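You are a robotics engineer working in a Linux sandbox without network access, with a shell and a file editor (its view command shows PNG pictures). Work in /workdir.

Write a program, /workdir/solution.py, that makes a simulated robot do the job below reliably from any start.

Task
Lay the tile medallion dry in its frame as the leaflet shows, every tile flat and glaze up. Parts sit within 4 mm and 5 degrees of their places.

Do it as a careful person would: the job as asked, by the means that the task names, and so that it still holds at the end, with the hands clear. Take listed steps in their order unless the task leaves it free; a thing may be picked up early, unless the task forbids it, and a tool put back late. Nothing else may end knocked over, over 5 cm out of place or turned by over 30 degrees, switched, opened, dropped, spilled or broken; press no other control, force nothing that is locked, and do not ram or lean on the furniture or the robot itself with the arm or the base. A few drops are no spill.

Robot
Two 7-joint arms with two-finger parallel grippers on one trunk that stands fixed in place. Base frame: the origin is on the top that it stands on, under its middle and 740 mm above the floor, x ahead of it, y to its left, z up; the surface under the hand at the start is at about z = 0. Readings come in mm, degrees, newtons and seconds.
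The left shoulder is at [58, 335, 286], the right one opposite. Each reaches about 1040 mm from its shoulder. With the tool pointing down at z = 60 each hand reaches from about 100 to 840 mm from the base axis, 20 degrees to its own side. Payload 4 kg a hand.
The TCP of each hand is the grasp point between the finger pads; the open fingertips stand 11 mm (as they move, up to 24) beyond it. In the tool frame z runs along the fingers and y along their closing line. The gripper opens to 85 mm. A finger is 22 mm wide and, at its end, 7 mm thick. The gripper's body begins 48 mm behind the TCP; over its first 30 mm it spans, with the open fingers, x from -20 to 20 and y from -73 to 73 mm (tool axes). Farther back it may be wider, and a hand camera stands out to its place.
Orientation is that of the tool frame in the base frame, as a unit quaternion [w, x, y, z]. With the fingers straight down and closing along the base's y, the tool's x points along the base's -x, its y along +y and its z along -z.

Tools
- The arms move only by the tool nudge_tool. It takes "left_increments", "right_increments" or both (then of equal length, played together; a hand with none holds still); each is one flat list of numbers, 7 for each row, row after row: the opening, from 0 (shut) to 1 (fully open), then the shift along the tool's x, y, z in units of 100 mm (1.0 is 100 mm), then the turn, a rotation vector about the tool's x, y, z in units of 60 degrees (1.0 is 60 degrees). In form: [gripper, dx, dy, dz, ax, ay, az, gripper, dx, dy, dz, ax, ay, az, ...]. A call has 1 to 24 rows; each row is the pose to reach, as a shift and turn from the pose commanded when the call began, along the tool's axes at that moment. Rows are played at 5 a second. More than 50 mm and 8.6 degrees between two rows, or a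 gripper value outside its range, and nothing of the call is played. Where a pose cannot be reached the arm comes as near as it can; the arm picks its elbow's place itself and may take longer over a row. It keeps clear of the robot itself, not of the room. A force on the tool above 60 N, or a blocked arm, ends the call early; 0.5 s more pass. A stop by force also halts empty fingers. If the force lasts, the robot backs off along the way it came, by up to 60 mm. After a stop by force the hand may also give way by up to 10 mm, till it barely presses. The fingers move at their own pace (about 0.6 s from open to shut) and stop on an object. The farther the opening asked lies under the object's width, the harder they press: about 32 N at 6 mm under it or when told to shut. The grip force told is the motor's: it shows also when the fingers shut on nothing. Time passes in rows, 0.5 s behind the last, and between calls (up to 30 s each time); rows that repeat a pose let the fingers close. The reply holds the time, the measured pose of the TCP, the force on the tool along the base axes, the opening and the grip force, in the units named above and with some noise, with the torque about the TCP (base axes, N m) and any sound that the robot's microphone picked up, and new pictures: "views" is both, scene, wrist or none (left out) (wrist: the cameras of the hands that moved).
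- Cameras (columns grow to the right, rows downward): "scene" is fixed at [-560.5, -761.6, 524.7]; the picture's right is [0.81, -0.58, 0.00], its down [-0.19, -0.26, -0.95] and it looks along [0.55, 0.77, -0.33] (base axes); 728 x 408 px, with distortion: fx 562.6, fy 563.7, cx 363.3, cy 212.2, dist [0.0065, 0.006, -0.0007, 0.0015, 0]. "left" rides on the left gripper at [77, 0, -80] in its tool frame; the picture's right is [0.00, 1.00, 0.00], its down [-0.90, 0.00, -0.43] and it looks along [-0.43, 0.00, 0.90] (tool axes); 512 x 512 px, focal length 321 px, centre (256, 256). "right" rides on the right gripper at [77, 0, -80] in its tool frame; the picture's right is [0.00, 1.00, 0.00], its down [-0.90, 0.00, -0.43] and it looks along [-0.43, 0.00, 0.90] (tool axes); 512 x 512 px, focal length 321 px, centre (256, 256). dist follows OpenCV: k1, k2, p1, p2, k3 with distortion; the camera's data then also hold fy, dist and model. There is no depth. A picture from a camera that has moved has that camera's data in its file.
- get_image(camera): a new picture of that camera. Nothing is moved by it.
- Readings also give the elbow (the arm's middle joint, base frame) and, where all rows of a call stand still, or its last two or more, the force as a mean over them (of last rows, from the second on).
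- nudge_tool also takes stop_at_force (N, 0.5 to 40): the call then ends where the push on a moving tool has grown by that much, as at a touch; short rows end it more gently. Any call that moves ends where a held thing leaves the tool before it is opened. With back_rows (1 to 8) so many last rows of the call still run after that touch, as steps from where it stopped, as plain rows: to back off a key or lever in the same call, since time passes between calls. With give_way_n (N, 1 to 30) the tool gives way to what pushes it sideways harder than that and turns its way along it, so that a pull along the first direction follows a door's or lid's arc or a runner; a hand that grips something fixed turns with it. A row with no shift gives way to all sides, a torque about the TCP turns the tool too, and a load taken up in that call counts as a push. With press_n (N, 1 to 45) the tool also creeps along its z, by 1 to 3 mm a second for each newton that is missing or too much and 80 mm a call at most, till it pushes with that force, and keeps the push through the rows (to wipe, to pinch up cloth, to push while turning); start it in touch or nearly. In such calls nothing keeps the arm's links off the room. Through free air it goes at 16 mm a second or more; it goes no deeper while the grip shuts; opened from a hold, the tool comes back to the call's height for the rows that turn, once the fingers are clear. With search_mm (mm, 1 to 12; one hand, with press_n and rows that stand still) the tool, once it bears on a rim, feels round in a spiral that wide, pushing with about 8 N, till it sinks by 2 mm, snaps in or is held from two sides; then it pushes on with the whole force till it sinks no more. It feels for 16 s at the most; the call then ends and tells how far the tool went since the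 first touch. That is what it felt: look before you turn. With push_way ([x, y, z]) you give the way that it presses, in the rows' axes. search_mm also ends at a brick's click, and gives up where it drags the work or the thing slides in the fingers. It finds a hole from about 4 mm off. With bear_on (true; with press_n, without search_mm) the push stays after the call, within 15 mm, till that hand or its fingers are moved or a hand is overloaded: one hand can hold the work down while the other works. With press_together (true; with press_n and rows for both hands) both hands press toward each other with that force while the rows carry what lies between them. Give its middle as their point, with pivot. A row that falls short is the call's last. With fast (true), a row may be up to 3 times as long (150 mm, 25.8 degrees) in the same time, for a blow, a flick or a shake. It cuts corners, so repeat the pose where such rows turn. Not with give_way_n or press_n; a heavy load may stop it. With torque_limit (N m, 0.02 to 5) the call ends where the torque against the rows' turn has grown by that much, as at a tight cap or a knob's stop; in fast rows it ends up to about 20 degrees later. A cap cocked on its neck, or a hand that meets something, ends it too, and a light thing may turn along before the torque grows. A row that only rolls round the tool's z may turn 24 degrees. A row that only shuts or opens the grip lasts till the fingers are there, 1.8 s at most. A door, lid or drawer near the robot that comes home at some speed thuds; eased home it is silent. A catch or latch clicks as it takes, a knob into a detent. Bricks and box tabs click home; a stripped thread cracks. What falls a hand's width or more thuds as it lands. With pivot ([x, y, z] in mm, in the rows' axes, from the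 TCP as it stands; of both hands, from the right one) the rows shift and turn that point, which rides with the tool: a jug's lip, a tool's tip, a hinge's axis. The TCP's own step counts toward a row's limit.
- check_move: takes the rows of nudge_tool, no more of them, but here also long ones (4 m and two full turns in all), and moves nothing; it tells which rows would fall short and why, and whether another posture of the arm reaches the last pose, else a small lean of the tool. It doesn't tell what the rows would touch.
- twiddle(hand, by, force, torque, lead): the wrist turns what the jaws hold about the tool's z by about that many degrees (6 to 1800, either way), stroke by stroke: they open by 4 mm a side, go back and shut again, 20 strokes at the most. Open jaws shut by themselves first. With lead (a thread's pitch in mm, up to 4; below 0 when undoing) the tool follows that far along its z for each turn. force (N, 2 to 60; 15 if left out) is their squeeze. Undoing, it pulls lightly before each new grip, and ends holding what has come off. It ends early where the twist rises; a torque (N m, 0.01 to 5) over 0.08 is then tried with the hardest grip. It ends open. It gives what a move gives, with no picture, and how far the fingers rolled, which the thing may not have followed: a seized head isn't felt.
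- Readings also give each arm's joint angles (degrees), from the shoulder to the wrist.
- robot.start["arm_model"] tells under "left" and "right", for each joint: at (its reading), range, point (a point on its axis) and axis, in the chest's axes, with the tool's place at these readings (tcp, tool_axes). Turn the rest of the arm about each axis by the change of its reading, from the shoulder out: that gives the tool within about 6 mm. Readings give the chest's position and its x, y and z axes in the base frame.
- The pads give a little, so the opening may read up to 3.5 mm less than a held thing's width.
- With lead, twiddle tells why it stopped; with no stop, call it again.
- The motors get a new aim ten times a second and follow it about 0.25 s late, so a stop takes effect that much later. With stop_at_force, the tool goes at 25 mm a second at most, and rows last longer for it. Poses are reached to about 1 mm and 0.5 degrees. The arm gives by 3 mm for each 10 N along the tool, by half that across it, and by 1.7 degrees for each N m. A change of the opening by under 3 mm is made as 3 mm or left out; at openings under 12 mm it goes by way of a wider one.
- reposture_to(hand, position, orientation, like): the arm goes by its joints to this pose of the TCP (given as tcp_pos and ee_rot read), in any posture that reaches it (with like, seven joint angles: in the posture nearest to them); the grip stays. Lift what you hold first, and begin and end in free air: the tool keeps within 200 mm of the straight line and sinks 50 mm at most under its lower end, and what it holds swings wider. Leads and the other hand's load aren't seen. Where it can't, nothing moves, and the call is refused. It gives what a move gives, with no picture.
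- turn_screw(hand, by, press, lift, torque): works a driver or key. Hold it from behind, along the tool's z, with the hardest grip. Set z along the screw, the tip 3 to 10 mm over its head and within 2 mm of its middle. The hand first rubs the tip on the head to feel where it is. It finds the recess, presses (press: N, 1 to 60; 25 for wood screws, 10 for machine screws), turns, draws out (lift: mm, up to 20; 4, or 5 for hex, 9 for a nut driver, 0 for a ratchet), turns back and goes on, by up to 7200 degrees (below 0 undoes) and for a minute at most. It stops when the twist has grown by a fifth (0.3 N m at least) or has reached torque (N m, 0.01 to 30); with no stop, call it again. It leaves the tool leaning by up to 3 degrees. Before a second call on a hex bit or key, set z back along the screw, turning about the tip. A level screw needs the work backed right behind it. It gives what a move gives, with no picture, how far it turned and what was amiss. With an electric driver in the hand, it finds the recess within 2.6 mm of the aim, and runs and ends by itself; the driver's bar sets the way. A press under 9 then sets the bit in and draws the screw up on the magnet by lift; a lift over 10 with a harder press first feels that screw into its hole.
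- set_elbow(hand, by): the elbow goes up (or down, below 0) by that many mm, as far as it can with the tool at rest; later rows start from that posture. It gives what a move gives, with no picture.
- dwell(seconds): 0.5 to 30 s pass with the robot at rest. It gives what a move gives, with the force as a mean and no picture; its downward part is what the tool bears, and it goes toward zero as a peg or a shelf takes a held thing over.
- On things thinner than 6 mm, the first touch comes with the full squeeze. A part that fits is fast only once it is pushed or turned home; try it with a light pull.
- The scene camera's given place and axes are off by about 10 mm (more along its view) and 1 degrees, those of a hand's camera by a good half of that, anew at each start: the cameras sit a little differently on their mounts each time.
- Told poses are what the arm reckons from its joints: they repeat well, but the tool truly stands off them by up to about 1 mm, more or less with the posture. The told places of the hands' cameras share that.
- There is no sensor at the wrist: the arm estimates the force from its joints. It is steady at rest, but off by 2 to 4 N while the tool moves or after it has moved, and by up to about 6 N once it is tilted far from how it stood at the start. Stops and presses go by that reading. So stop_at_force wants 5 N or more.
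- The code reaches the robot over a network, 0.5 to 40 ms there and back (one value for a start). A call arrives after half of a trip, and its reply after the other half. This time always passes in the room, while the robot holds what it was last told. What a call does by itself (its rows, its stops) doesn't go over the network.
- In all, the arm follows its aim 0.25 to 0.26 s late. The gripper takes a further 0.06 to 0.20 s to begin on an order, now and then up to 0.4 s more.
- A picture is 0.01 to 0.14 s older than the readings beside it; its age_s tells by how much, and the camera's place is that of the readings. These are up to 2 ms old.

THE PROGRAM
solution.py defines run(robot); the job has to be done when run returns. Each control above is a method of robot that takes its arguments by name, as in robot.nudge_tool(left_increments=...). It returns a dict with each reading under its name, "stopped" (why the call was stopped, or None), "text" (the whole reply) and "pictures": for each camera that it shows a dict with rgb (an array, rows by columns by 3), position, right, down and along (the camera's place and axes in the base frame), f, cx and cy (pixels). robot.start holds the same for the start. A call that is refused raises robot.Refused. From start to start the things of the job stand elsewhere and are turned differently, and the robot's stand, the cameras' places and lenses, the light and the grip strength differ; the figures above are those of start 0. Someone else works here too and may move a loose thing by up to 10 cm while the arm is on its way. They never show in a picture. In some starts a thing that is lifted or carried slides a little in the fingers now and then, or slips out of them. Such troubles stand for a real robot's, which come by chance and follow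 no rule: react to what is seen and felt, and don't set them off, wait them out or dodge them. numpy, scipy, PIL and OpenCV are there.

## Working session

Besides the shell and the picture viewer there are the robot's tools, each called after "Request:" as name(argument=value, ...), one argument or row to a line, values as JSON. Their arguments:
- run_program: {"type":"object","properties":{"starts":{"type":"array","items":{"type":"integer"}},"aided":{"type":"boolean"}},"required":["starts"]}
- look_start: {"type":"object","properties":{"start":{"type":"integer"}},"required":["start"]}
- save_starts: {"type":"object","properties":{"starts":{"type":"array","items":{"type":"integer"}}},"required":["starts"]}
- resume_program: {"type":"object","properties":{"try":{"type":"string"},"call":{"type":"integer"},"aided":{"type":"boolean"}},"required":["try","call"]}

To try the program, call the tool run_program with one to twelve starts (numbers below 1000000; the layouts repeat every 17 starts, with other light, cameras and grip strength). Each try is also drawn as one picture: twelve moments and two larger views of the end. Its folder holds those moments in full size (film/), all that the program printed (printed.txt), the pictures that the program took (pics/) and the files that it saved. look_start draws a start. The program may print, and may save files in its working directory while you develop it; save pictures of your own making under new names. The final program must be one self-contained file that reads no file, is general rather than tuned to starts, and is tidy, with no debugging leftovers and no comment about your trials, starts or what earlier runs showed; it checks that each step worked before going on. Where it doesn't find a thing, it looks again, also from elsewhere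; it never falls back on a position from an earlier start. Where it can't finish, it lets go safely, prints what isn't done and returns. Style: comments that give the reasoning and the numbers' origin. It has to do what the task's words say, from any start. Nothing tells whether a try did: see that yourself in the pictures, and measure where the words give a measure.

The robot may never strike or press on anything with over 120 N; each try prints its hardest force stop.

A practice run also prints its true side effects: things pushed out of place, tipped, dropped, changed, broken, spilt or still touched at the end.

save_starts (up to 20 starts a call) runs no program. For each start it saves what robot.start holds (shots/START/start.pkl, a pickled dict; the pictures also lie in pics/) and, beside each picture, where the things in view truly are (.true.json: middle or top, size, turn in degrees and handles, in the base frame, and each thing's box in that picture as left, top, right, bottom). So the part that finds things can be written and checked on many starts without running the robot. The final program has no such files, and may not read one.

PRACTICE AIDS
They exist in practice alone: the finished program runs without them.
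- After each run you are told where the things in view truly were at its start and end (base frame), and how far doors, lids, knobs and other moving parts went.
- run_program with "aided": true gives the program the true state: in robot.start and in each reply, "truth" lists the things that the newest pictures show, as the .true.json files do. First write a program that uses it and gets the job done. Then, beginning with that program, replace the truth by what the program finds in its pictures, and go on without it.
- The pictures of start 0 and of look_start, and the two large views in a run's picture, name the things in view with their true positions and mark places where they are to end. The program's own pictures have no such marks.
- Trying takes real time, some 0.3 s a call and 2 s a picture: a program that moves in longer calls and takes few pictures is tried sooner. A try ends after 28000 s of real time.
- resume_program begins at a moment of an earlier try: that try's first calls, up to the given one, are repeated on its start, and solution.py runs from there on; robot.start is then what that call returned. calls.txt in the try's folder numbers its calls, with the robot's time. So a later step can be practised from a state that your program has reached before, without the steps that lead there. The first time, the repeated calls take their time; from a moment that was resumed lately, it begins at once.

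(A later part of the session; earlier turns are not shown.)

```bash
cd /workdir && sed -n 1,330p src/50_job.py
```

```text
# ---------------------------------------------------------------------------------------------
# The job
# ---------------------------------------------------------------------------------------------

# Places from which each hand looks over the table: heading, radius and pitch for Arm.overlook.
# A wall may stand beside the table, so no hand goes much farther aside than it does at the start.
OVERLOOKS = ((50, 280, 18), (-8, 600, 25), (-5, 330, 5), (-55, 320, 0))
OTHER_OVERLOOKS = ((62, 240, 10), (25, 520, 20), (15, 280, -10), (-35, 480, 15), (-75, 260, -10))

# How far off its place, in mm and degrees, a tile is set right, and how far it may stay if that
# does not help. The task allows 4 mm and 5 degrees; the rest is for the error of measuring.
NEAT, TOLERABLE = (2.0, 2.0), (3.2, 4.0)
DRAGS = 3
# Nine tiles take nine to fifteen steps if all goes well; the rest is for slips and second tries.
STEPS, SETBACKS = 90, 12


class Job:
    def __init__(self, robot):
        self.body = Body(robot)
        self.arms = list(self.body.arms.values())
        self.bench = self.planner = None
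        self.begun = set()  # the slots whose turn has come
        self.drags = dict.fromkeys(SLOTS, 0)
        self.shaken = False  # whether laid tiles may have been pushed since they were measured

    # ----- getting to know the table

    def look_over(self, overlooks):
        views = []
        for arm in self.arms:
            arm.park()
        for arm in self.arms:
            for overlook in overlooks:
                try:
                    arm.swing(arm.overlook(*overlook))
                except Trouble as trouble:
                    print("One view is left out:", trouble)
                    continue
                views.append(arm.look())
            arm.swing(arm.rest)
        return views

    def frame_views(self, arm, frame, distance):
        """Pictures of the frame with the hand turned, and with the frame on either side in them."""
        views = []
        for roll, aside in ((-100, 0.22), (-100, -0.22), (-10, 0.25), (10, -0.25), (100, 0.22), (100, -0.22)):
            pose = arm.viewpoint(frame.p + UP * RIM, distance, arm.heading(frame.p) + 180 + roll, aside=aside)
            if pose is not None:
                arm.travel(pose)
                views.append(arm.look())
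        return views

    def survey(self):
        for arm in self.arms:  # the leaflet's place is not known yet, so get above it first
            arm.rise(arm.rest.p[2] - 20 - arm.aim.p[2])
        for arm in self.arms:
            arm.swing(arm.rest)
        views = []
        for overlooks in (OVERLOOKS, OTHER_OVERLOOKS):
            views += self.look_over(overlooks)
            for arm in self.arms:
                arm.camera.balance([view for view in views if view.camera is arm.camera])
            for view in views:
                view.refresh()
            frame = find_frame(views)
            self.body.table = Table(views)
            if frame is not None:
                self.body.leaflet = find_leaflet(self.body.table, frame)
            if self.body.leaflet is not None:
                break
        else:
            raise Trouble("the frame or the leaflet is not to be seen")

        close = []
        for distance in (290, 340):
            close += [view for arm in self.arms for view in self.frame_views(arm, frame, distance)]
            exact = calibrate(close, frame)
            for view in views + close:
                view.refresh()
            exact = exact and turn_to_top(exact, close)
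            if exact:
                break
        else:
            raise Trouble("the frame's edges or its TOP mark could not be made out")

        self.body.table = Table(views + close)
        self.body.leaflet = find_leaflet(self.body.table, exact) or self.body.leaflet
        self.bench = Bench(self.body, exact)
        self.planner = Planner(self.body, self.bench)
        self.bench.take_stock(views + close)
        if len(self.bench.loose) < len(SLOTS):  # one that is not on the list might be knocked
            self.bench.take_stock(views + close + self.look_over(OTHER_OVERLOOKS))

    def survey_again(self):
        """Find the leaflet and the loose tiles afresh, when things are not as they were last seen."""
        views = self.look_over(OVERLOOKS + OTHER_OVERLOOKS)
        self.body.leaflet = find_leaflet(Table(views), self.bench.frame) or self.body.leaflet
        self.bench.take_stock(views + [self.view_frame(0)])

    def look_at(self, point, distance, yaw, pitch=0.0, arm=None):
        """A picture of a point: with the given arm if it can, else with the one that is better placed."""
        for arm in sorted(self.arms, key=lambda other: (other is not arm, other.awkwardness(point))):
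            pose = arm.viewpoint(point, distance, yaw(arm), pitch)
            if pose is not None:
                arm.asked_opening = FULL_OPENING
                arm.travel(pose)
                if arm.opening < FULL_OPENING - 2:
                    arm.set_fingers(FULL_OPENING)
                return arm.look()
        raise Trouble(f"no hand can look at {point[:2].round()}")

    def view_frame(self, turn):
        middle = self.bench.frame.p + UP * RIM
        return self.look_at(middle, 230, lambda arm: arm.heading(middle) + 180 + turn)

    def inspect(self, tile, plan):
        """Look closely at a loose tile, along it and as the plan would take it; it may have been moved."""
        def yaw(arm):
            wished = (plan.pose * plan.grip.taking).tool_angles[0] if plan else arm.heading(tile.pose.p) + 180
            return wished + wrap(tile.pose.yaw - wished, tile.period) + turn

        seen = False
        for distance, turn in ((200, 0), (330, 0), (200, 0), (240, 80)):
            pitch = plan.grip.taking.tool_angles[1] if plan else 0.0
            expected = tile.pose.p
            view = self.look_at(expected + UP * 10, distance, yaw, pitch, plan and plan.arm)
            if self.bench.find_again(view, tile):
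                seen = True
                # Only near the middle of a close picture is a tile sure to show whole.
                if not tile.vague and distance < 300 and np.linalg.norm(tile.pose.p - expected) < 30:
                    break
        if not seen:
            self.bench.loose.remove(tile)
            self.bench.mirages.append(tile)
            raise Trouble(f"no {tile.kind} tile shows near {tile.pose.p[:2].round()}")
        tile.fallen &= tile.vague or tile.pose.p[2] > 1

    # ----- taking up and putting down

    def pick(self, plan):
        arm, tile, grip = plan.arm, plan.tile, plan.grip

        def over(tool):
            return tool.shifted(UP * (tile.corners()[:, 2].max() + 12 - tip_height(tool, grip.opening)))

        arm.asked_opening = grip.opening
        arm.travel(over(plan.pose * grip.taking))
        arm.set_fingers(grip.opening)
        tile.pose = plan.pose
        measured, fitness = self.bench.measure(arm.look(), tile, tile.pose)
        if fitness > 0.55:
            changed = measured.roll != tile.roll or angle_between(measured.pose, tile.pose) > 8
            tile.pose, tile.roll = measured.pose, measured.roll
            if changed:
                raise Trouble(f"from close by, the {tile.kind} tile lies otherwise than it seemed to")
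        elif not tile.vague:
            raise Trouble(f"the {tile.kind} tile is no longer where it was seen")
        tool = tile.pose * grip.taking
        if arm.falls_short([over(tool), tool]):
            raise Trouble(f"the {arm.hand} arm cannot get down to the {tile.kind} tile")
        arm.trim(over(tool))

        # The grip is only a few millimetres deep, so feel for the surface that the tile lies on.
        deepest = tool.shifted(UP * (tile.pose.p[2] - tip_height(tool, grip.opening)))
        if tile.pose.tilt < 1 and self.bench.gap(deepest(finger_points(grip.opening)) + UP * 3, but=tile).min() > 2:
            if arm.feel(deepest.shifted(-UP * 3)):
                error = tip_height(arm.pose, arm.opening) - tile.pose.p[2]
                if error > 3:
                    raise Trouble(f"the fingers met something {error:.0f} mm too high")
                tool = tool.shifted(UP * error)
        elif arm.feel(tool) and arm.pose.p[2] > tool.p[2] + 1.5:
            if arm.pose.p[2] > tool.p[2] + tile.size.height / 2 or not tile.vague:
                raise Trouble(f"the fingers met something beside the {tile.kind} tile")
            tool = arm.aim.shifted(UP * 1.5)
        arm.trim(tool)

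        # 6 mm under its width gives the full squeeze. Openings under 12 mm go by way of a wider one.
        arm.set_fingers(0 if tile.kind == "pencil" else tile.size.width - 8)
        if tile.vague and tile.kind == "pencil":
            tile.roll = 90 if arm.opening > 16 else 0
        width = tile.size.width
        if not width - 3 < arm.opening < (grip.opening - 3 if grip.skew or tile.vague else width + 2.5):
            raise Trouble(f"the fingers shut to {arm.opening:.0f} mm on the {tile.kind} tile")
        landed = arm.pose.inverse()(tool.p) * [1, 0, 1]
        arm.load = tile.at(grip.holding.inverse().shifted(landed))
        self.bench.loose.remove(tile)
        arm.rise(15)
        arm.clear_up()

    @staticmethod
    def measure_load(arm, view):
        """See how the tile sits in the fingers: it can slide down the pads and swing between them."""
        load = arm.load
        if not arm.holds_load():
            raise Trouble(f"the {load.kind} tile has slipped out")
        # The pads centre it. A wall tile's crisp edges also show what the camera is still off by.
        aside = 0.05 if load.kind == "pencil" else 0.6
        fits = [fit_tile(view, load.moved(view.tool), (3, aside, 0.3, 0.05, 0.3, aside), 4.0)]
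        if quality(fits[0]) < 0.75 or fits[0].support[0::2][fits[0].seen[0::2] >= 4].min(initial=1) < 0.5:
            tips = Pose([0, 0, tip_reach(arm.opening)], np.eye(3))
            starts = [view.tool * tips.varied([along, 0, down, 0, swing, 0]) * tips.inverse()
                      for swing in (0, 5, -5, 12, -12, 20, -20) for along in (0, 7, -7) for down in (0, 3)]
            fits += [fit_tile(view, load.moved(start), (4, aside, 1.5, 0.05, 4, aside), 4.0) for start in starts]
        if load.kind == "pencil":
            # Its dull ends are easily mixed up with the rails' edges, so only a swing that shows clearly,
            # with both ends in view, is believed. One that goes unseen evens out as it is felt down.
            fits = [fit for fit in fits[1:] if quality(fit) > 0.85 and fit.seen.min() >= 4]
        elif max(map(quality, fits)) < 0.45:
            raise Trouble(f"the {load.kind} tile does not show in the fingers as it should")
        if fits:
            load.pose = view.tool.inverse() * max(fits, key=lambda fit: round(quality(fit), 1)).pose

    @staticmethod
    def let_go(arm):
        """Open just enough to clear the tile, and go up."""
        tile = arm.load.moved(arm.pose)
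        arm.set_fingers(arm.opening + 7)
        arm.load = None
        arm.rise(40)
        return tile

    def put_down(self, arm, goal):
        tool = goal * arm.load.pose.inverse()
        arm.travel(tool.shifted(UP * PASSING_HEIGHT))
        arm.feel(tool.shifted(-UP * 6))
        if not arm.holds_load():
            raise Trouble(f"the {arm.load.kind} tile has slipped out")
        # A tile that has slid in the fingers hangs lower, and one end of it lower still.
        if arm.pose.p[2] > tool.p[2] + 9:
            arm.shunned.append(tool)
            raise Trouble("something lies where the tile was to be put down")
        tile = self.let_go(arm)
        tile.pose = tile.pose.flattened(0)
        self.bench.loose.append(tile)

    def roll_back(self, giver, spare):
        """Hand a rolled pencil tile over to the other hand, which sets it down rolled back by a quarter.

        One hand alone would have to lie on the table for that. If the hands cannot meet with
        this grip, the tile is put down at spare, to be taken anew.
        """
        taker = self.body.other(giver)
        giver.travel(spare.at_height(PASSING_HEIGHT) * giver.load.pose.inverse())
        view = giver.look()
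        self.measure_load(giver, view)
        if glaze_side(view, giver.load.moved(view.tool)) < 0:
            giver.load.pose = giver.load.pose.spun(180)
        meeting = self.planner.meeting(giver)
        if meeting is None:
            giver.shunned.append(spare * giver.load.pose.inverse())
            self.put_down(giver, self.planner.place_to_spare(giver))
            return
        planned = giver.load.pose
        try:
            giver.travel(meeting.giving.varied(STANDOFF))
            taker.asked_opening = 45.0
            taker.travel(meeting.taking.varied(STANDOFF), alone=False)
            taker.set_fingers(45.0)
            giver.move(meeting.giving, stride=15.0)
            self.measure_load(giver, giver.look())
            giver.trim(meeting.giving * planned * giver.load.pose.inverse())
            if taker.falls_short([meeting.taking]):
                raise Trouble("the hands cannot get near enough to each other")
            self.hand_over(giver, taker, meeting)
        except Trouble:
            giver.shunned.append(meeting.giving)
            taker.shunned.append(meeting.taking)
            raise
        self.put_down(taker, self.planner.place_to_spare(taker))

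    @staticmethod
    def hand_over(giver, taker, meeting):
        taken = Tile("pencil", meeting.holding.inverse(), roll=giver.load.roll - 90)
        try:
            if taker.feel(meeting.taking):
                raise Trouble("the taking hand met something")
            taker.set_fingers(0)
            if abs(taker.opening - taken.size.width) > 2.5:
                raise Trouble(f"the taking hand shut to {taker.opening:.0f} mm on the pencil tile")
            giver.load, taker.load = None, taken
        finally:
            empty = giver if giver.load is None else taker
            empty.set_fingers(45.0)
            empty.move(empty.aim.varied(STANDOFF), stride=15.0)

    def steer(self, arm, goal):
        """Bring the held tile over goal. Returns what carries poses into this arm's reckoning there."""
        under = self.bench.ground(goal(arm.load.footprint(4, 5))).max()
        arm.clear_up()
        if np.linalg.norm((arm.aim(arm.load.pose.p) - goal.p)[:2]) > 10:
            arm.travel(goal.at_height(PASSING_HEIGHT) * arm.load.pose.inverse())
        for _ in range(2):
            view = arm.look()
            self.measure_load(arm, view)
            shift = self.bench.frame_shift(view, arm.load)
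            if shift is None:
                raise Trouble("the frame does not show under the held tile")
            arm.trim(shift * goal.at_height(max(under, RIM) + 4) * arm.load.pose.inverse())
        return shift

    def lay_wall_tile(self, arm, slot, goal):
        """Lower it 3 mm clear of its neighbours, slide it up to them, and let go.

        Beside a neighbour one finger has to stay above that, so the tile sinks its last 6 mm alone.
        """
        clear = self.bench.frame.R @ [*slot.home, 0] * -3.0
        shift = self.steer(arm, goal.shifted(clear))
        tool = goal * arm.load.pose.inverse()
        tips = tool(np.vstack([finger_points(arm.opening), finger_points(arm.opening + 7)]))
        under = self.bench.ground(tips, margin=1.0)
        lift = max(0.0, np.max(under + 1.0 - tips[:, 2]))
        tool = shift * tool.shifted(UP * lift)
        touched = arm.feel(tool.shifted(clear - UP * (0 if lift else 2.5)))
        early = arm.pose.p[2] - tool.p[2]
        if not arm.holds_load() or early > 2.2:
            raise Trouble(f"the {slot.name} stopped {early:.0f} mm too high")
        arm.trim(tool.shifted(UP * (early + 0.7 if touched else 0)))

    def lay_pencil_tile(self, arm, slot, goal):
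        """Set it on the rails at its corner, slide it in off them, and lower it into its slot.

        The wall tiles stand 2 mm over the rails, so sliding in pushes back any that is in the way.
        """
        corner = self.bench.frame.R @ [*slot.home, 0]
        along = goal.R[:, 0] * (corner @ goal.R[:, 0])
        out = corner - along
        onto = 3.5 * out + 2.0 * along
        for inward, back in ((0.6, 0.5), (1.3, 1.3), (0.0, 1.0), (1.3, 0.0)):
            tool = self.steer(arm, goal.shifted(onto)) * goal * arm.load.pose.inverse()
```

```bash
cd /workdir && sed -n 330,560p src/50_job.py; cat src/dev.py src/drop.py
```

```text
            tool = self.steer(arm, goal.shifted(onto)) * goal * arm.load.pose.inverse()
            arm.feel(tool.shifted(onto + UP * (RIM - FLOOR - 3)))
            on_rail = arm.pose.p[2] - tool.p[2]
            if not arm.holds_load() or on_rail > RIM - FLOOR + 6:
                raise Trouble(f"the {slot.name} stopped {on_rail:.0f} mm over the floor")
            entry = -inward * out - back * along
            arm.trim(tool.shifted(entry + UP * (on_rail + 0.4)))
            arm.feel(tool.shifted(entry - UP * 2.5))
            if not arm.holds_load():
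                raise Trouble(f"the {slot.name} has slipped out")
            seated = arm.pose.p[2] - tool.p[2]
            # With one end still on a rail, the grip would stay 2 mm high at least.
            if seated < 1.2 or on_rail - seated > RIM - FLOOR - 1.2:
                arm.trim(tool.shifted(0.4 * corner + UP * (seated + 0.3)))
                return
            print(f"The {slot.name} stands {seated:.0f} mm high; trying again.")
        raise Trouble(f"the {slot.name} does not go into its slot")

    def carry_in(self, plan, slot):
        arm = plan.arm
        self.measure_load(arm, arm.look())
        (self.lay_pencil_tile if slot.kind == "pencil" else self.lay_wall_tile)(arm, slot, plan.goal)
        if not arm.holds_load():
            raise Trouble(f"the {slot.name} has slipped out")
        self.let_go(arm)
        self.bench.laid[slot] = Tile(slot.kind, plan.goal)
        if self.bench.check_laid(arm.look(), [slot]):
            self.review([slot])

    def free_hand(self, arm, on_the_spot):
        """Put down what a hand still holds, at a free place or on the spot, and lift the fingers clear."""
        if arm.load is not None and arm.holds_load():
            if on_the_spot:
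                arm.feel(arm.aim.shifted(-UP * (arm.aim(arm.load.corners())[:, 2].min() + 4)))
            else:
                arm.clear_up()
                self.put_down(arm, self.planner.place_to_spare(arm))
        if arm.load is not None:
            tile, arm.load = arm.load.moved(arm.pose), None
            tile.pose, tile.fallen = self.bench.resting(tile, tile.pose, -2.0), True
            self.bench.loose.append(tile)
            arm.set_fingers(max(arm.opening, tile.size.width) + 7)
        elif arm.asked_opening < max(arm.opening - 3, 5):  # shut on something that it was not meant to hold
            arm.set_fingers(min(max(arm.opening + 10, 30), FULL_OPENING))
        # A pencil tile that has fallen across a laid one stands 52 mm high.
        arm.clear_up(60.0)

    def recover(self):
        """After trouble: leave both hands empty and clear."""
        for arm in sorted(self.arms, key=lambda arm: arm.load is not None):
            for attempt in range(5):
                try:
                    self.free_hand(arm, on_the_spot=attempt >= 3)
                    break
                except Trouble as trouble:
                    print(f"While freeing the {arm.hand} hand: {trouble}.")

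    # ----- checking and setting right

    def off_place(self, slot, limits):
        return np.any(np.greater(self.bench.laid[slot].offset(self.bench.place(slot)), limits))

    def review(self, slots):
        """Measure laid tiles from above; those that do not show in their places count as loose."""
        for turn in (0, 70, -70):
            if slots:
                slots = self.bench.check_laid(self.view_frame(turn), slots)
        for slot in slots:
            print(f"The {slot.name} does not show flat in its place.")
            self.bench.loose.append(self.bench.laid.pop(slot))

    def drag(self, tile, goal):
        """Slide a tile toward goal under two fingertips, where they have no room to grip it."""
        choices = []
        for arm, turn in itertools.product(self.arms, (0, 90, 180, 270)):
            # Fingertips far apart along the tile steer its turn best.
            opening = float(np.clip((tile.size.length if turn % 180 else tile.size.width) - 25, 0, 60))
            height = tile.pose.p[2] + tile.size.height + tip_reach(opening)
            tool = Pose.tool([*tile.pose.p[:2], height], tile.pose.yaw + turn)
            cost = self.planner.reach_costs(arm, [tool, tool.shifted((goal.p - tile.pose.p) * [1, 1, 0])]).sum()
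            choices.append((cost - opening / 30, arm, tool, opening))
        cost, arm, tool, opening = min(choices, key=lambda choice: choice[0])
        if math.isinf(cost):
            raise Trouble(f"no hand can press on the {tile.kind} tile")
        arm.asked_opening = opening
        arm.travel(tool.shifted(UP * 30))
        arm.set_fingers(opening)
        if not arm.feel(tool.shifted(-UP * 5)):
            raise Trouble(f"no {tile.kind} tile is felt under the fingers")
        # 2.5 mm of the arm's give make 8 N. The arm and the pads yield 1 mm before the tile follows.
        arm.follow([arm.aim.shifted(-UP * 2.5)])
        way = (goal.p - tile.pose.p) * [1, 1, 0]
        turn = wrap(goal.yaw - tile.pose.yaw, tile.period)
        arm.follow([arm.aim.shifted(way * (1 + 1 / max(np.linalg.norm(way), 1))).spun(-turn)], 3.0)
        arm.rise(45)
        arm.set_fingers(FULL_OPENING)
        tile.pose = Pose(goal.p, turned(tile.pose.yaw + turn - goal.yaw) @ goal.R)
        return arm

    def set_right(self, slot):
        """Drag a laid wall tile onto its place; a pencil tile that is off is taken up again."""
        if slot.kind == "pencil" or self.drags[slot] >= DRAGS:
            self.bench.loose.append(self.bench.laid.pop(slot))
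            self.drags[slot] = 0
            raise Trouble("it is off its place")
        self.drags[slot] += 1
        arm = self.drag(self.bench.laid[slot], self.bench.place(slot))
        self.shaken = True
        if self.bench.check_laid(arm.look(), [slot]):
            self.review([slot])

    def adopt(self, tile):
        """Count a wall tile as laid if it lies flat in the frame and can be slid to a place whose turn has come."""
        if tile.kind != "pencil" and not tile.vague and tile.pose.tilt < 1 and abs(tile.pose.p[2] - FLOOR) < 1:
            for slot in self.begun.difference(self.bench.laid):
                place = self.bench.place(slot)
                distance, turn = tile.offset(place)
                if slot.kind == tile.kind and distance < 70 and turn < 20 and self.bench.slides(tile, place):
                    self.bench.loose.remove(tile)
                    self.bench.laid[slot] = tile
                    return True
        return False

    # ----- one tile after the other

    def strays(self):
        """Loose tiles that have to be seen to before any other."""
        return [tile for tile in self.bench.loose if tile.fallen or self.bench.on_frame(tile)]

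    def advance(self, slot):
        """Bring a tile into a slot, or one stage nearer to it."""
        bench, planner = self.bench, self.planner
        if not any(tile.kind == slot.kind for tile in bench.loose):
            self.survey_again()
        tiles = self.strays()[-1:] or [tile for tile in bench.loose if tile.kind == slot.kind]
        if not tiles:
            raise Trouble(f"no loose {slot.kind} tile is to be seen")
        plan = planner.plan(slot, tiles)
        tile = plan.tile if plan else tiles[0]
        self.inspect(tile, plan)
        self.shaken |= bench.on_frame(tile)
        if self.adopt(tile):
            return
        plan = planner.approved_plan(slot, tile)
        if plan is None:
            goal = planner.way_out(tile)
            if goal is None:
                raise Trouble(f"no hand can get at the {tile.kind} tile")
            self.drag(tile, goal)
            return
        try:
            self.pick(plan)
        except Trouble:
            plan.arm.shunned.append(plan.pose * plan.grip.taking)
            raise
        if plan.final:
            self.carry_in(plan, slot)
        elif tile.roll and not tile.vague:
            self.roll_back(plan.arm, plan.goal)
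        else:
            self.put_down(plan.arm, plan.goal)

    def next_slot(self):
        """The first slot that is empty, or whose tile should be set right; None if there is none."""
        for slot in SLOTS:
            fussy = slot.kind != "pencil" and self.drags[slot] < DRAGS
            if slot not in self.bench.laid or self.off_place(slot, NEAT if fussy else TOLERABLE):
                return slot
        return None

    def step(self):
        """Do the next thing that is due; tells whether the job is done."""
        if self.shaken and not self.strays():
            self.review(list(self.bench.laid))
            self.shaken = False
        slot = self.next_slot()
        if slot is None:
            return True
        self.begun.add(slot)
        if slot in self.bench.laid:
            self.set_right(slot)
        else:
            self.advance(slot)
        self.shaken |= self.next_slot() is None  # the whole medallion gets a last look
        return False

    def work(self):
        self.survey()
        setbacks, furthest, lost = 0, 0, False
        for _ in range(STEPS):
            try:
                if lost:
                    lost = False
                    self.survey_again()
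                if self.step():
                    return
            except Trouble as trouble:
                print(f"Setback: {trouble}.")
                self.recover()
                setbacks += 1
                if setbacks >= SETBACKS:
                    break
                self.shaken = True
                lost = isinstance(trouble, Bump) or setbacks % 4 == 0
            if len(self.bench.laid) > furthest:
                setbacks, furthest = 0, len(self.bench.laid)
        raise Trouble("too many tries have not helped")

    def undone(self):
        return [slot for slot in SLOTS
                if self.bench is None or slot not in self.bench.laid or self.off_place(slot, TOLERABLE)]


def run(robot):
    job = Job(robot)
    try:
        job.work()
    except Trouble as trouble:
        print(f"Giving up: {trouble}.")
    for arm in job.arms:
        try:
            arm.park()
        except Trouble as trouble:
            print(f"While clearing the hands: {trouble}.")
    if job.undone():
        print("Not done:", ", ".join(slot.name for slot in job.undone()))
    else:
        print("All nine tiles lie in their places.")


# ----- development harness (not part of the final program)
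import pickle, time, sys, traceback, builtins
class Watchdog(BaseException): pass
np.set_printoptions(suppress=True,precision=1,linewidth=170)
LOG=[None]; VIEWS=[]; SPY=[None]
def log(*a):
    s=SPY[0]; builtins.print(f'[{s.n} {s.clock:.0f}s v{len(VIEWS)-1}]',*a,file=LOG[0],flush=True)
def print(*a):
    log('PRINT',*a)
    if str(a[0]).startswith(('Giving','Not done','All')): builtins.print(*a)
class Spy:
    def __init__(s, robot, maxcalls=1800, maxtime=2400):
        s._r=robot; s.start=robot.start; s.Refused=robot.Refused; s.n=0; s.t0=time.time(); s.mc=maxcalls; s.mt=maxtime
        s.truth=None; s.clock=0
    def __getattr__(s,name):
        fn=getattr(s._r,name)
        def g(**k):
            s.n+=1
            if s.n>s.mc or time.time()-s.t0>s.mt: raise Watchdog('watchdog')
            j0=name=='set_elbow' and JOB[0].body.reading[k['hand']+'_joint angles']; r=fn(**k); s.truth=r.get('truth',s.truth); s.clock=r.get('clock',s.clock)
            for key in r:
                if any(w in key for w in ('reach','sound','short','hear')) and 'every row' not in key: log('   reply:',key,str(r[key])[:150])
            if name=='set_elbow': log('   set_elbow',j0,r[k['hand']+'_joint angles'])
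            if r.get('stopped') and 'as much as was asked' not in r['stopped']: log('   stopped:',r['stopped'][:200])
            return r
        return g
def pe(p): return np.r_[p.p,Rotation.from_matrix(p.R).as_euler('ZYX',degrees=True)]
def true_near(kind,p):
    T=[t for t in SPY[0].truth or [] if kind in t['name']]
    if not T: return ''
    t=min(T,key=lambda t:np.linalg.norm(np.array(t['centre'])-p)); return f"TRUE {t['centre']} y{t['yaw']} t{t['tilt']} z{t['foot_top_z']}"
def safe(fn,*a,**k):
    try: fn(*a,**k)
    except Exception as e: log('HOOK ERROR',repr(e))
def after(cls,name,fn):
    old=getattr(cls,name)
    def new(*a,**k):
        r=old(*a,**k); safe(fn,r,*a,**k); return r
    setattr(cls,name,staticmethod(new) if isinstance(cls.__dict__[name],staticmethod) else new)
def before(cls,name,fn):
    old=getattr(cls,name)
    def new(*a,**k):
        safe(fn,*a,**k); return old(*a,**k)
    setattr(cls,name,new)
def tp(t): return (t.kind,t.pose.p,t.pose.R,t.roll)
JOB=[None]
def keep(view,arm):
    b=JOB[0].bench
    VIEWS.append(dict(tag=sys._getframe(2).f_code.co_name,hand=arm.hand,told=(view.told.p,view.told.R),mount=(view.camera.mount.p,view.camera.mount.R),error=view.camera.error.copy(),table=view.camera.table_rgb,opening=view.opening,cal=view.camera.calibrated,f=view.f,truth=SPY[0].truth,
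      load=arm.load and tp(arm.load),frame=b and (b.frame.p,b.frame.R),laid=b and {SLOTS.index(s):tp(t) for s,t in b.laid.items()},loose=b and [tp(t) for t in b.loose]))
after(Arm,'look',keep)
before(Job,'survey',lambda j:JOB.__setitem__(0,j))
after(Job,'survey',lambda r,j:log('survey frame',pe(j.bench.frame)[[0,1,3]],'leaflet',pe(j.body.leaflet)[[0,1,3]],[a.camera.error for a in j.arms],[(t.kind[0],round(t.score,2)) for t in j.bench.loose]))
before(Job,'advance',lambda j,s:log('=====',s.name))
before(Job,'survey_again',lambda j:log('SURVEY AGAIN'))
after(Job,'survey_again',lambda r,j:log('  stock',[(t.kind[0],t.pose.p[:2].round(),round(t.score,2)) for t in j.bench.loose]))
after(Bench,'find_again',lambda r,b,v,t:(not r or t.vague or t.roll or t.pose.p[2]>1) and log('  find',r,'VAGUE'*int(t.vague),f'ROLL{t.roll}'*int(t.roll>0),pe(t.pose),true_near(t.kind,t.pose.p)))
after(Job,'adopt',lambda r,j,t:r and log('  ADOPT'))
after(Planner,'meeting',lambda r,p,g:log('  meeting',r and (r.giving.p,r.giving.tool_angles,r.taking.p,r.taking.tool_angles)))
after(Job,'put_down',lambda r,j,a,g:log('  put down',pe(j.bench.loose[-1].pose)[[0,1,3]]))
before(Job,'pick',lambda j,p:log('pick',p.arm.hand,f'cost {p.cost:.1f}',pe(p.pose),'grip',p.grip.holding.p[0].round(),p.grip.taking.tool_angles[:2],'final' if p.final else f'relay {pe(p.goal)[[0,1,3]]}',true_near(p.tile.kind,p.pose.p)))
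after(Job,'measure_load',lambda r,a,v:log('  load',a.opening,pe(Pose([0,0,-tip_reach(a.opening)],np.eye(3)).shifted(0).__class__([0,0,0],FINGERS_DOWN)*Pose([0,0,-tip_reach(a.opening)],np.eye(3))*a.load.pose),'at',pe(v.tool*a.load.pose),true_near(a.load.kind,v.tool.p)))
after(Bench,'frame_shift',lambda r,b,v,l=None:log('  shift',r and pe(b.frame.inverse()*r*b.frame)))
after(Arm,'feel',lambda r,a,g:log('  feel',r,'left',(a.pose.p-g.p),'tip',round(tip_height(a.pose,a.opening),1),'load',a.load and round(a.pose(a.load.pose.p)[2],1)))
after(Bench,'check_laid',lambda r,b,v,ss:[log('  laid',s.name,'UNSEEN' if s in r else '',(b.frame.inverse()(b.laid[s].pose.p)-[s.u,s.v,0])[:2],round(wrap(b.laid[s].pose.yaw-b.place(s).yaw,90),1),b.laid[s].pose.p[:2],true_near(s.kind,b.laid[s].pose.p)) for s in ss])
before(Job,'drag',lambda j,t,g:log('DRAG',t.offset(g)))
after(Arm,'can_visit',lambda r,a,*g:r or log('  OBJECTED',a.hand,g[0].p,g[-1].p,len(g)))
real_run=run
def run(robot):
    LOG[0]=open('out.txt','w'); SPY[0]=Spy(robot)
    try: real_run(SPY[0])
    except BaseException:
        log(traceback.format_exc()); builtins.print('CRASH',traceback.format_exc()[-150:])
    finally:
        log('END',[(t['name'][:7],t['tilt']) for t in SPY[0].truth or [] if t.get('tilt')])
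        pickle.dump(VIEWS,open('views.pkl','wb')); log('real',round(time.time()-SPY[0].t0))


# ----- practice only: let go of tiles on purpose on the way in, to exercise the recovery
import random
DROPS={'n':0}
_steer=Job.steer
def steer(self,arm,goal):
    rng=DROPS.setdefault('rng',random.Random(int(abs(self.arms[0].camera.error[0])*1e4)))
    key=tuple(goal.p.round(-1)); far=np.linalg.norm((arm.aim(arm.load.pose.p)-goal.p)[:2])
    if far>20 and DROPS.get(key,0)<1 and rng.random()<0.75:
        DROPS[key]=DROPS.get(key,0)+1
        track=arm.route(arm.aim,goal.at_height(PASSING_HEIGHT)*arm.load.pose.inverse(),arm.load)
        d=rng.uniform(0,220)
        if track:
            k=next(i for i,p in enumerate(track) if np.linalg.norm(p.p-track[-1].p)<=d)
            step=max(np.linalg.norm(track[1].p-track[0].p)/25,angle_between(track[0],track[1])/6.5); n=max(1,int(1/step))
            k0=max(0,k-4*n); arm.move(*track[:k0+1],stride=25.0)
            poses=[track[min(k0+n*i,120)] for i in range(1,7)]
            rows=arm.rows(poses,arm.asked_opening); key=arm.hand+'_increments'
            for i in range(2,6): rows[key][7*i]=(arm.opening+12)/85
            self.body.call('nudge_tool',**rows); arm.aim=poses[-1]
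            arm.set_fingers(arm.asked_opening)
            log('  DROPPED at',round(d)); raise Trouble('dropped for practice')
    return _steer(self,arm,goal)
Job.steer=steer
_gs=glaze_side
def glaze_side(view,tile):
    r=_gs(view,tile)
    if tile.roll==90 and not DROPS.get('flip') and DROPS['rng'].random()<0.6: DROPS['flip']=1; log('  FLIP for practice'); return -r
    return r
```

```bash
cd /workdir && for s in 34 38; do echo "== $s"; grep -h "FLIP\|ROLL\|meeting\|END\|PRINT\|DROPPED\|real" $(ls -d runs/*_start$s | tail -1)/out.txt | cut -c1-170; done
```

```text
== 34
[70 125s v21] PRINT Setback: the green tile is no longer where it was seen.
[97 159s v26]   DROPPED at 173
[97 159s v26] PRINT Setback: dropped for practice.
[155 217s v38]   DROPPED at 76
[155 217s v38] PRINT Setback: dropped for practice.
[218 280s v50]   DROPPED at 172
[218 280s v50] PRINT Setback: dropped for practice.
[305 386s v64]   DROPPED at 183
[305 386s v64] PRINT Setback: dropped for practice.
[377 468s v77]   DROPPED at 131
[377 468s v77] PRINT Setback: dropped for practice.
[439 534s v89]   DROPPED at 115
[439 534s v89] PRINT Setback: dropped for practice.
[597 728s v115]   DROPPED at 18
[597 728s v115] PRINT Setback: dropped for practice.
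[648 791s v125] PRINT All nine tiles lie in their places.
[648 791s v125] END []
[648 791s v125] real 453
== 38
[91 144s v20]   DROPPED at 177
[91 144s v20] PRINT Setback: dropped for practice.
[151 202s v32]   DROPPED at 134
[151 202s v32] PRINT Setback: dropped for practice.
[211 270s v41] PRINT Setback: the star tile stopped 4 mm too high.
[297 374s v53]   DROPPED at 202
[297 374s v53] PRINT Setback: dropped for practice.
[429 538s v73]   DROPPED at 171
[429 538s v73] PRINT Setback: dropped for practice.
[486 596s v85]   DROPPED at 193
[486 596s v85] PRINT Setback: dropped for practice.
[491 600s v86]   find True  ROLL90 [ 307.5 -248.4   12.3   97.4   -8.8   -0. ] TRUE [308.0, -250.0, 19.0] y98.0 t89 z[0.0, 38.0]
[495 603s v87]   find True  ROLL90 [ 307.4 -249.5   12.3   97.6   -8.8   -0. ] TRUE [308.0, -250.0, 19.0] y98.0 t89 z[0.0, 38.0]
[498 605s v88]   find True  ROLL90 [ 307.6 -249.5   12.2   97.5   -8.8   -0. ] TRUE [308.0, -250.0, 19.0] y98.0 t89 z[0.0, 38.0]
[513 624s v90]   FLIP for practice
[513 624s v90]   meeting (array([351.4, 174. , 107.3]), array([147. ,   9.8,  35.6]), array([271.9, 203.7, 101.9]), array([140.,   0., -55.]))
[548 709s v93]   find True  ROLL180 [312.5 178.7  -0.  150.1   0.   -0. ] TRUE [311.0, 180.0, 10.0] y150.0 t180 z[0.0, 20.0]
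[564 727s v95]   meeting (array([402.6,  88.7, 100.2]), array([160.,   0., -55.]), array([336.2, 140.3, 108.3]), array([160.,   0.,  35.]))
[586 778s v96] PRINT Setback: reposture_to was refused: it found no way there; nothing moved.
[588 779s v96] PRINT Setback: reposture_to was refused: it found no way there; nothing moved.
[590 780s v96] PRINT Setback: reposture_to was refused: it found no way there; nothing moved.
[592 781s v96] PRINT Setback: reposture_to was refused: it found no way there; nothing moved.
[594 782s v96] PRINT Setback: reposture_to was refused: it found no way there; nothing moved.
[596 783s v96] PRINT Setback: reposture_to was refused: it found no way there; nothing moved.
[598 784s v96] PRINT Setback: reposture_to was refused: it found no way there; nothing moved.
[600 784s v96] PRINT Setback: reposture_to was refused: it found no way there; nothing moved.
[682 895s v106]   DROPPED at 66
[682 895s v106] PRINT Setback: dropped for practice.
[753 992s v118]   DROPPED at 99
[753 992s v118] PRINT Setback: dropped for practice.
[804 1051s v128]   find True  ROLL90 [580.1 328.4  -0.1 149.7   0.   -0. ] TRUE [580.0, 329.0, 7.0] y150.0 t90 z[0.0, 13.0]
[818 1067s v130]   meeting (array([260.4, 276.6, 103.7]), array([-60.,   0., -45.]), array([275.9, 193.1, 103.9]), array([-60.,   0.,  45.]))
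[893 1183s v140] PRINT All nine tiles lie in their places.
[893 1183s v140] END []
[893 1183s v140] real 691
```

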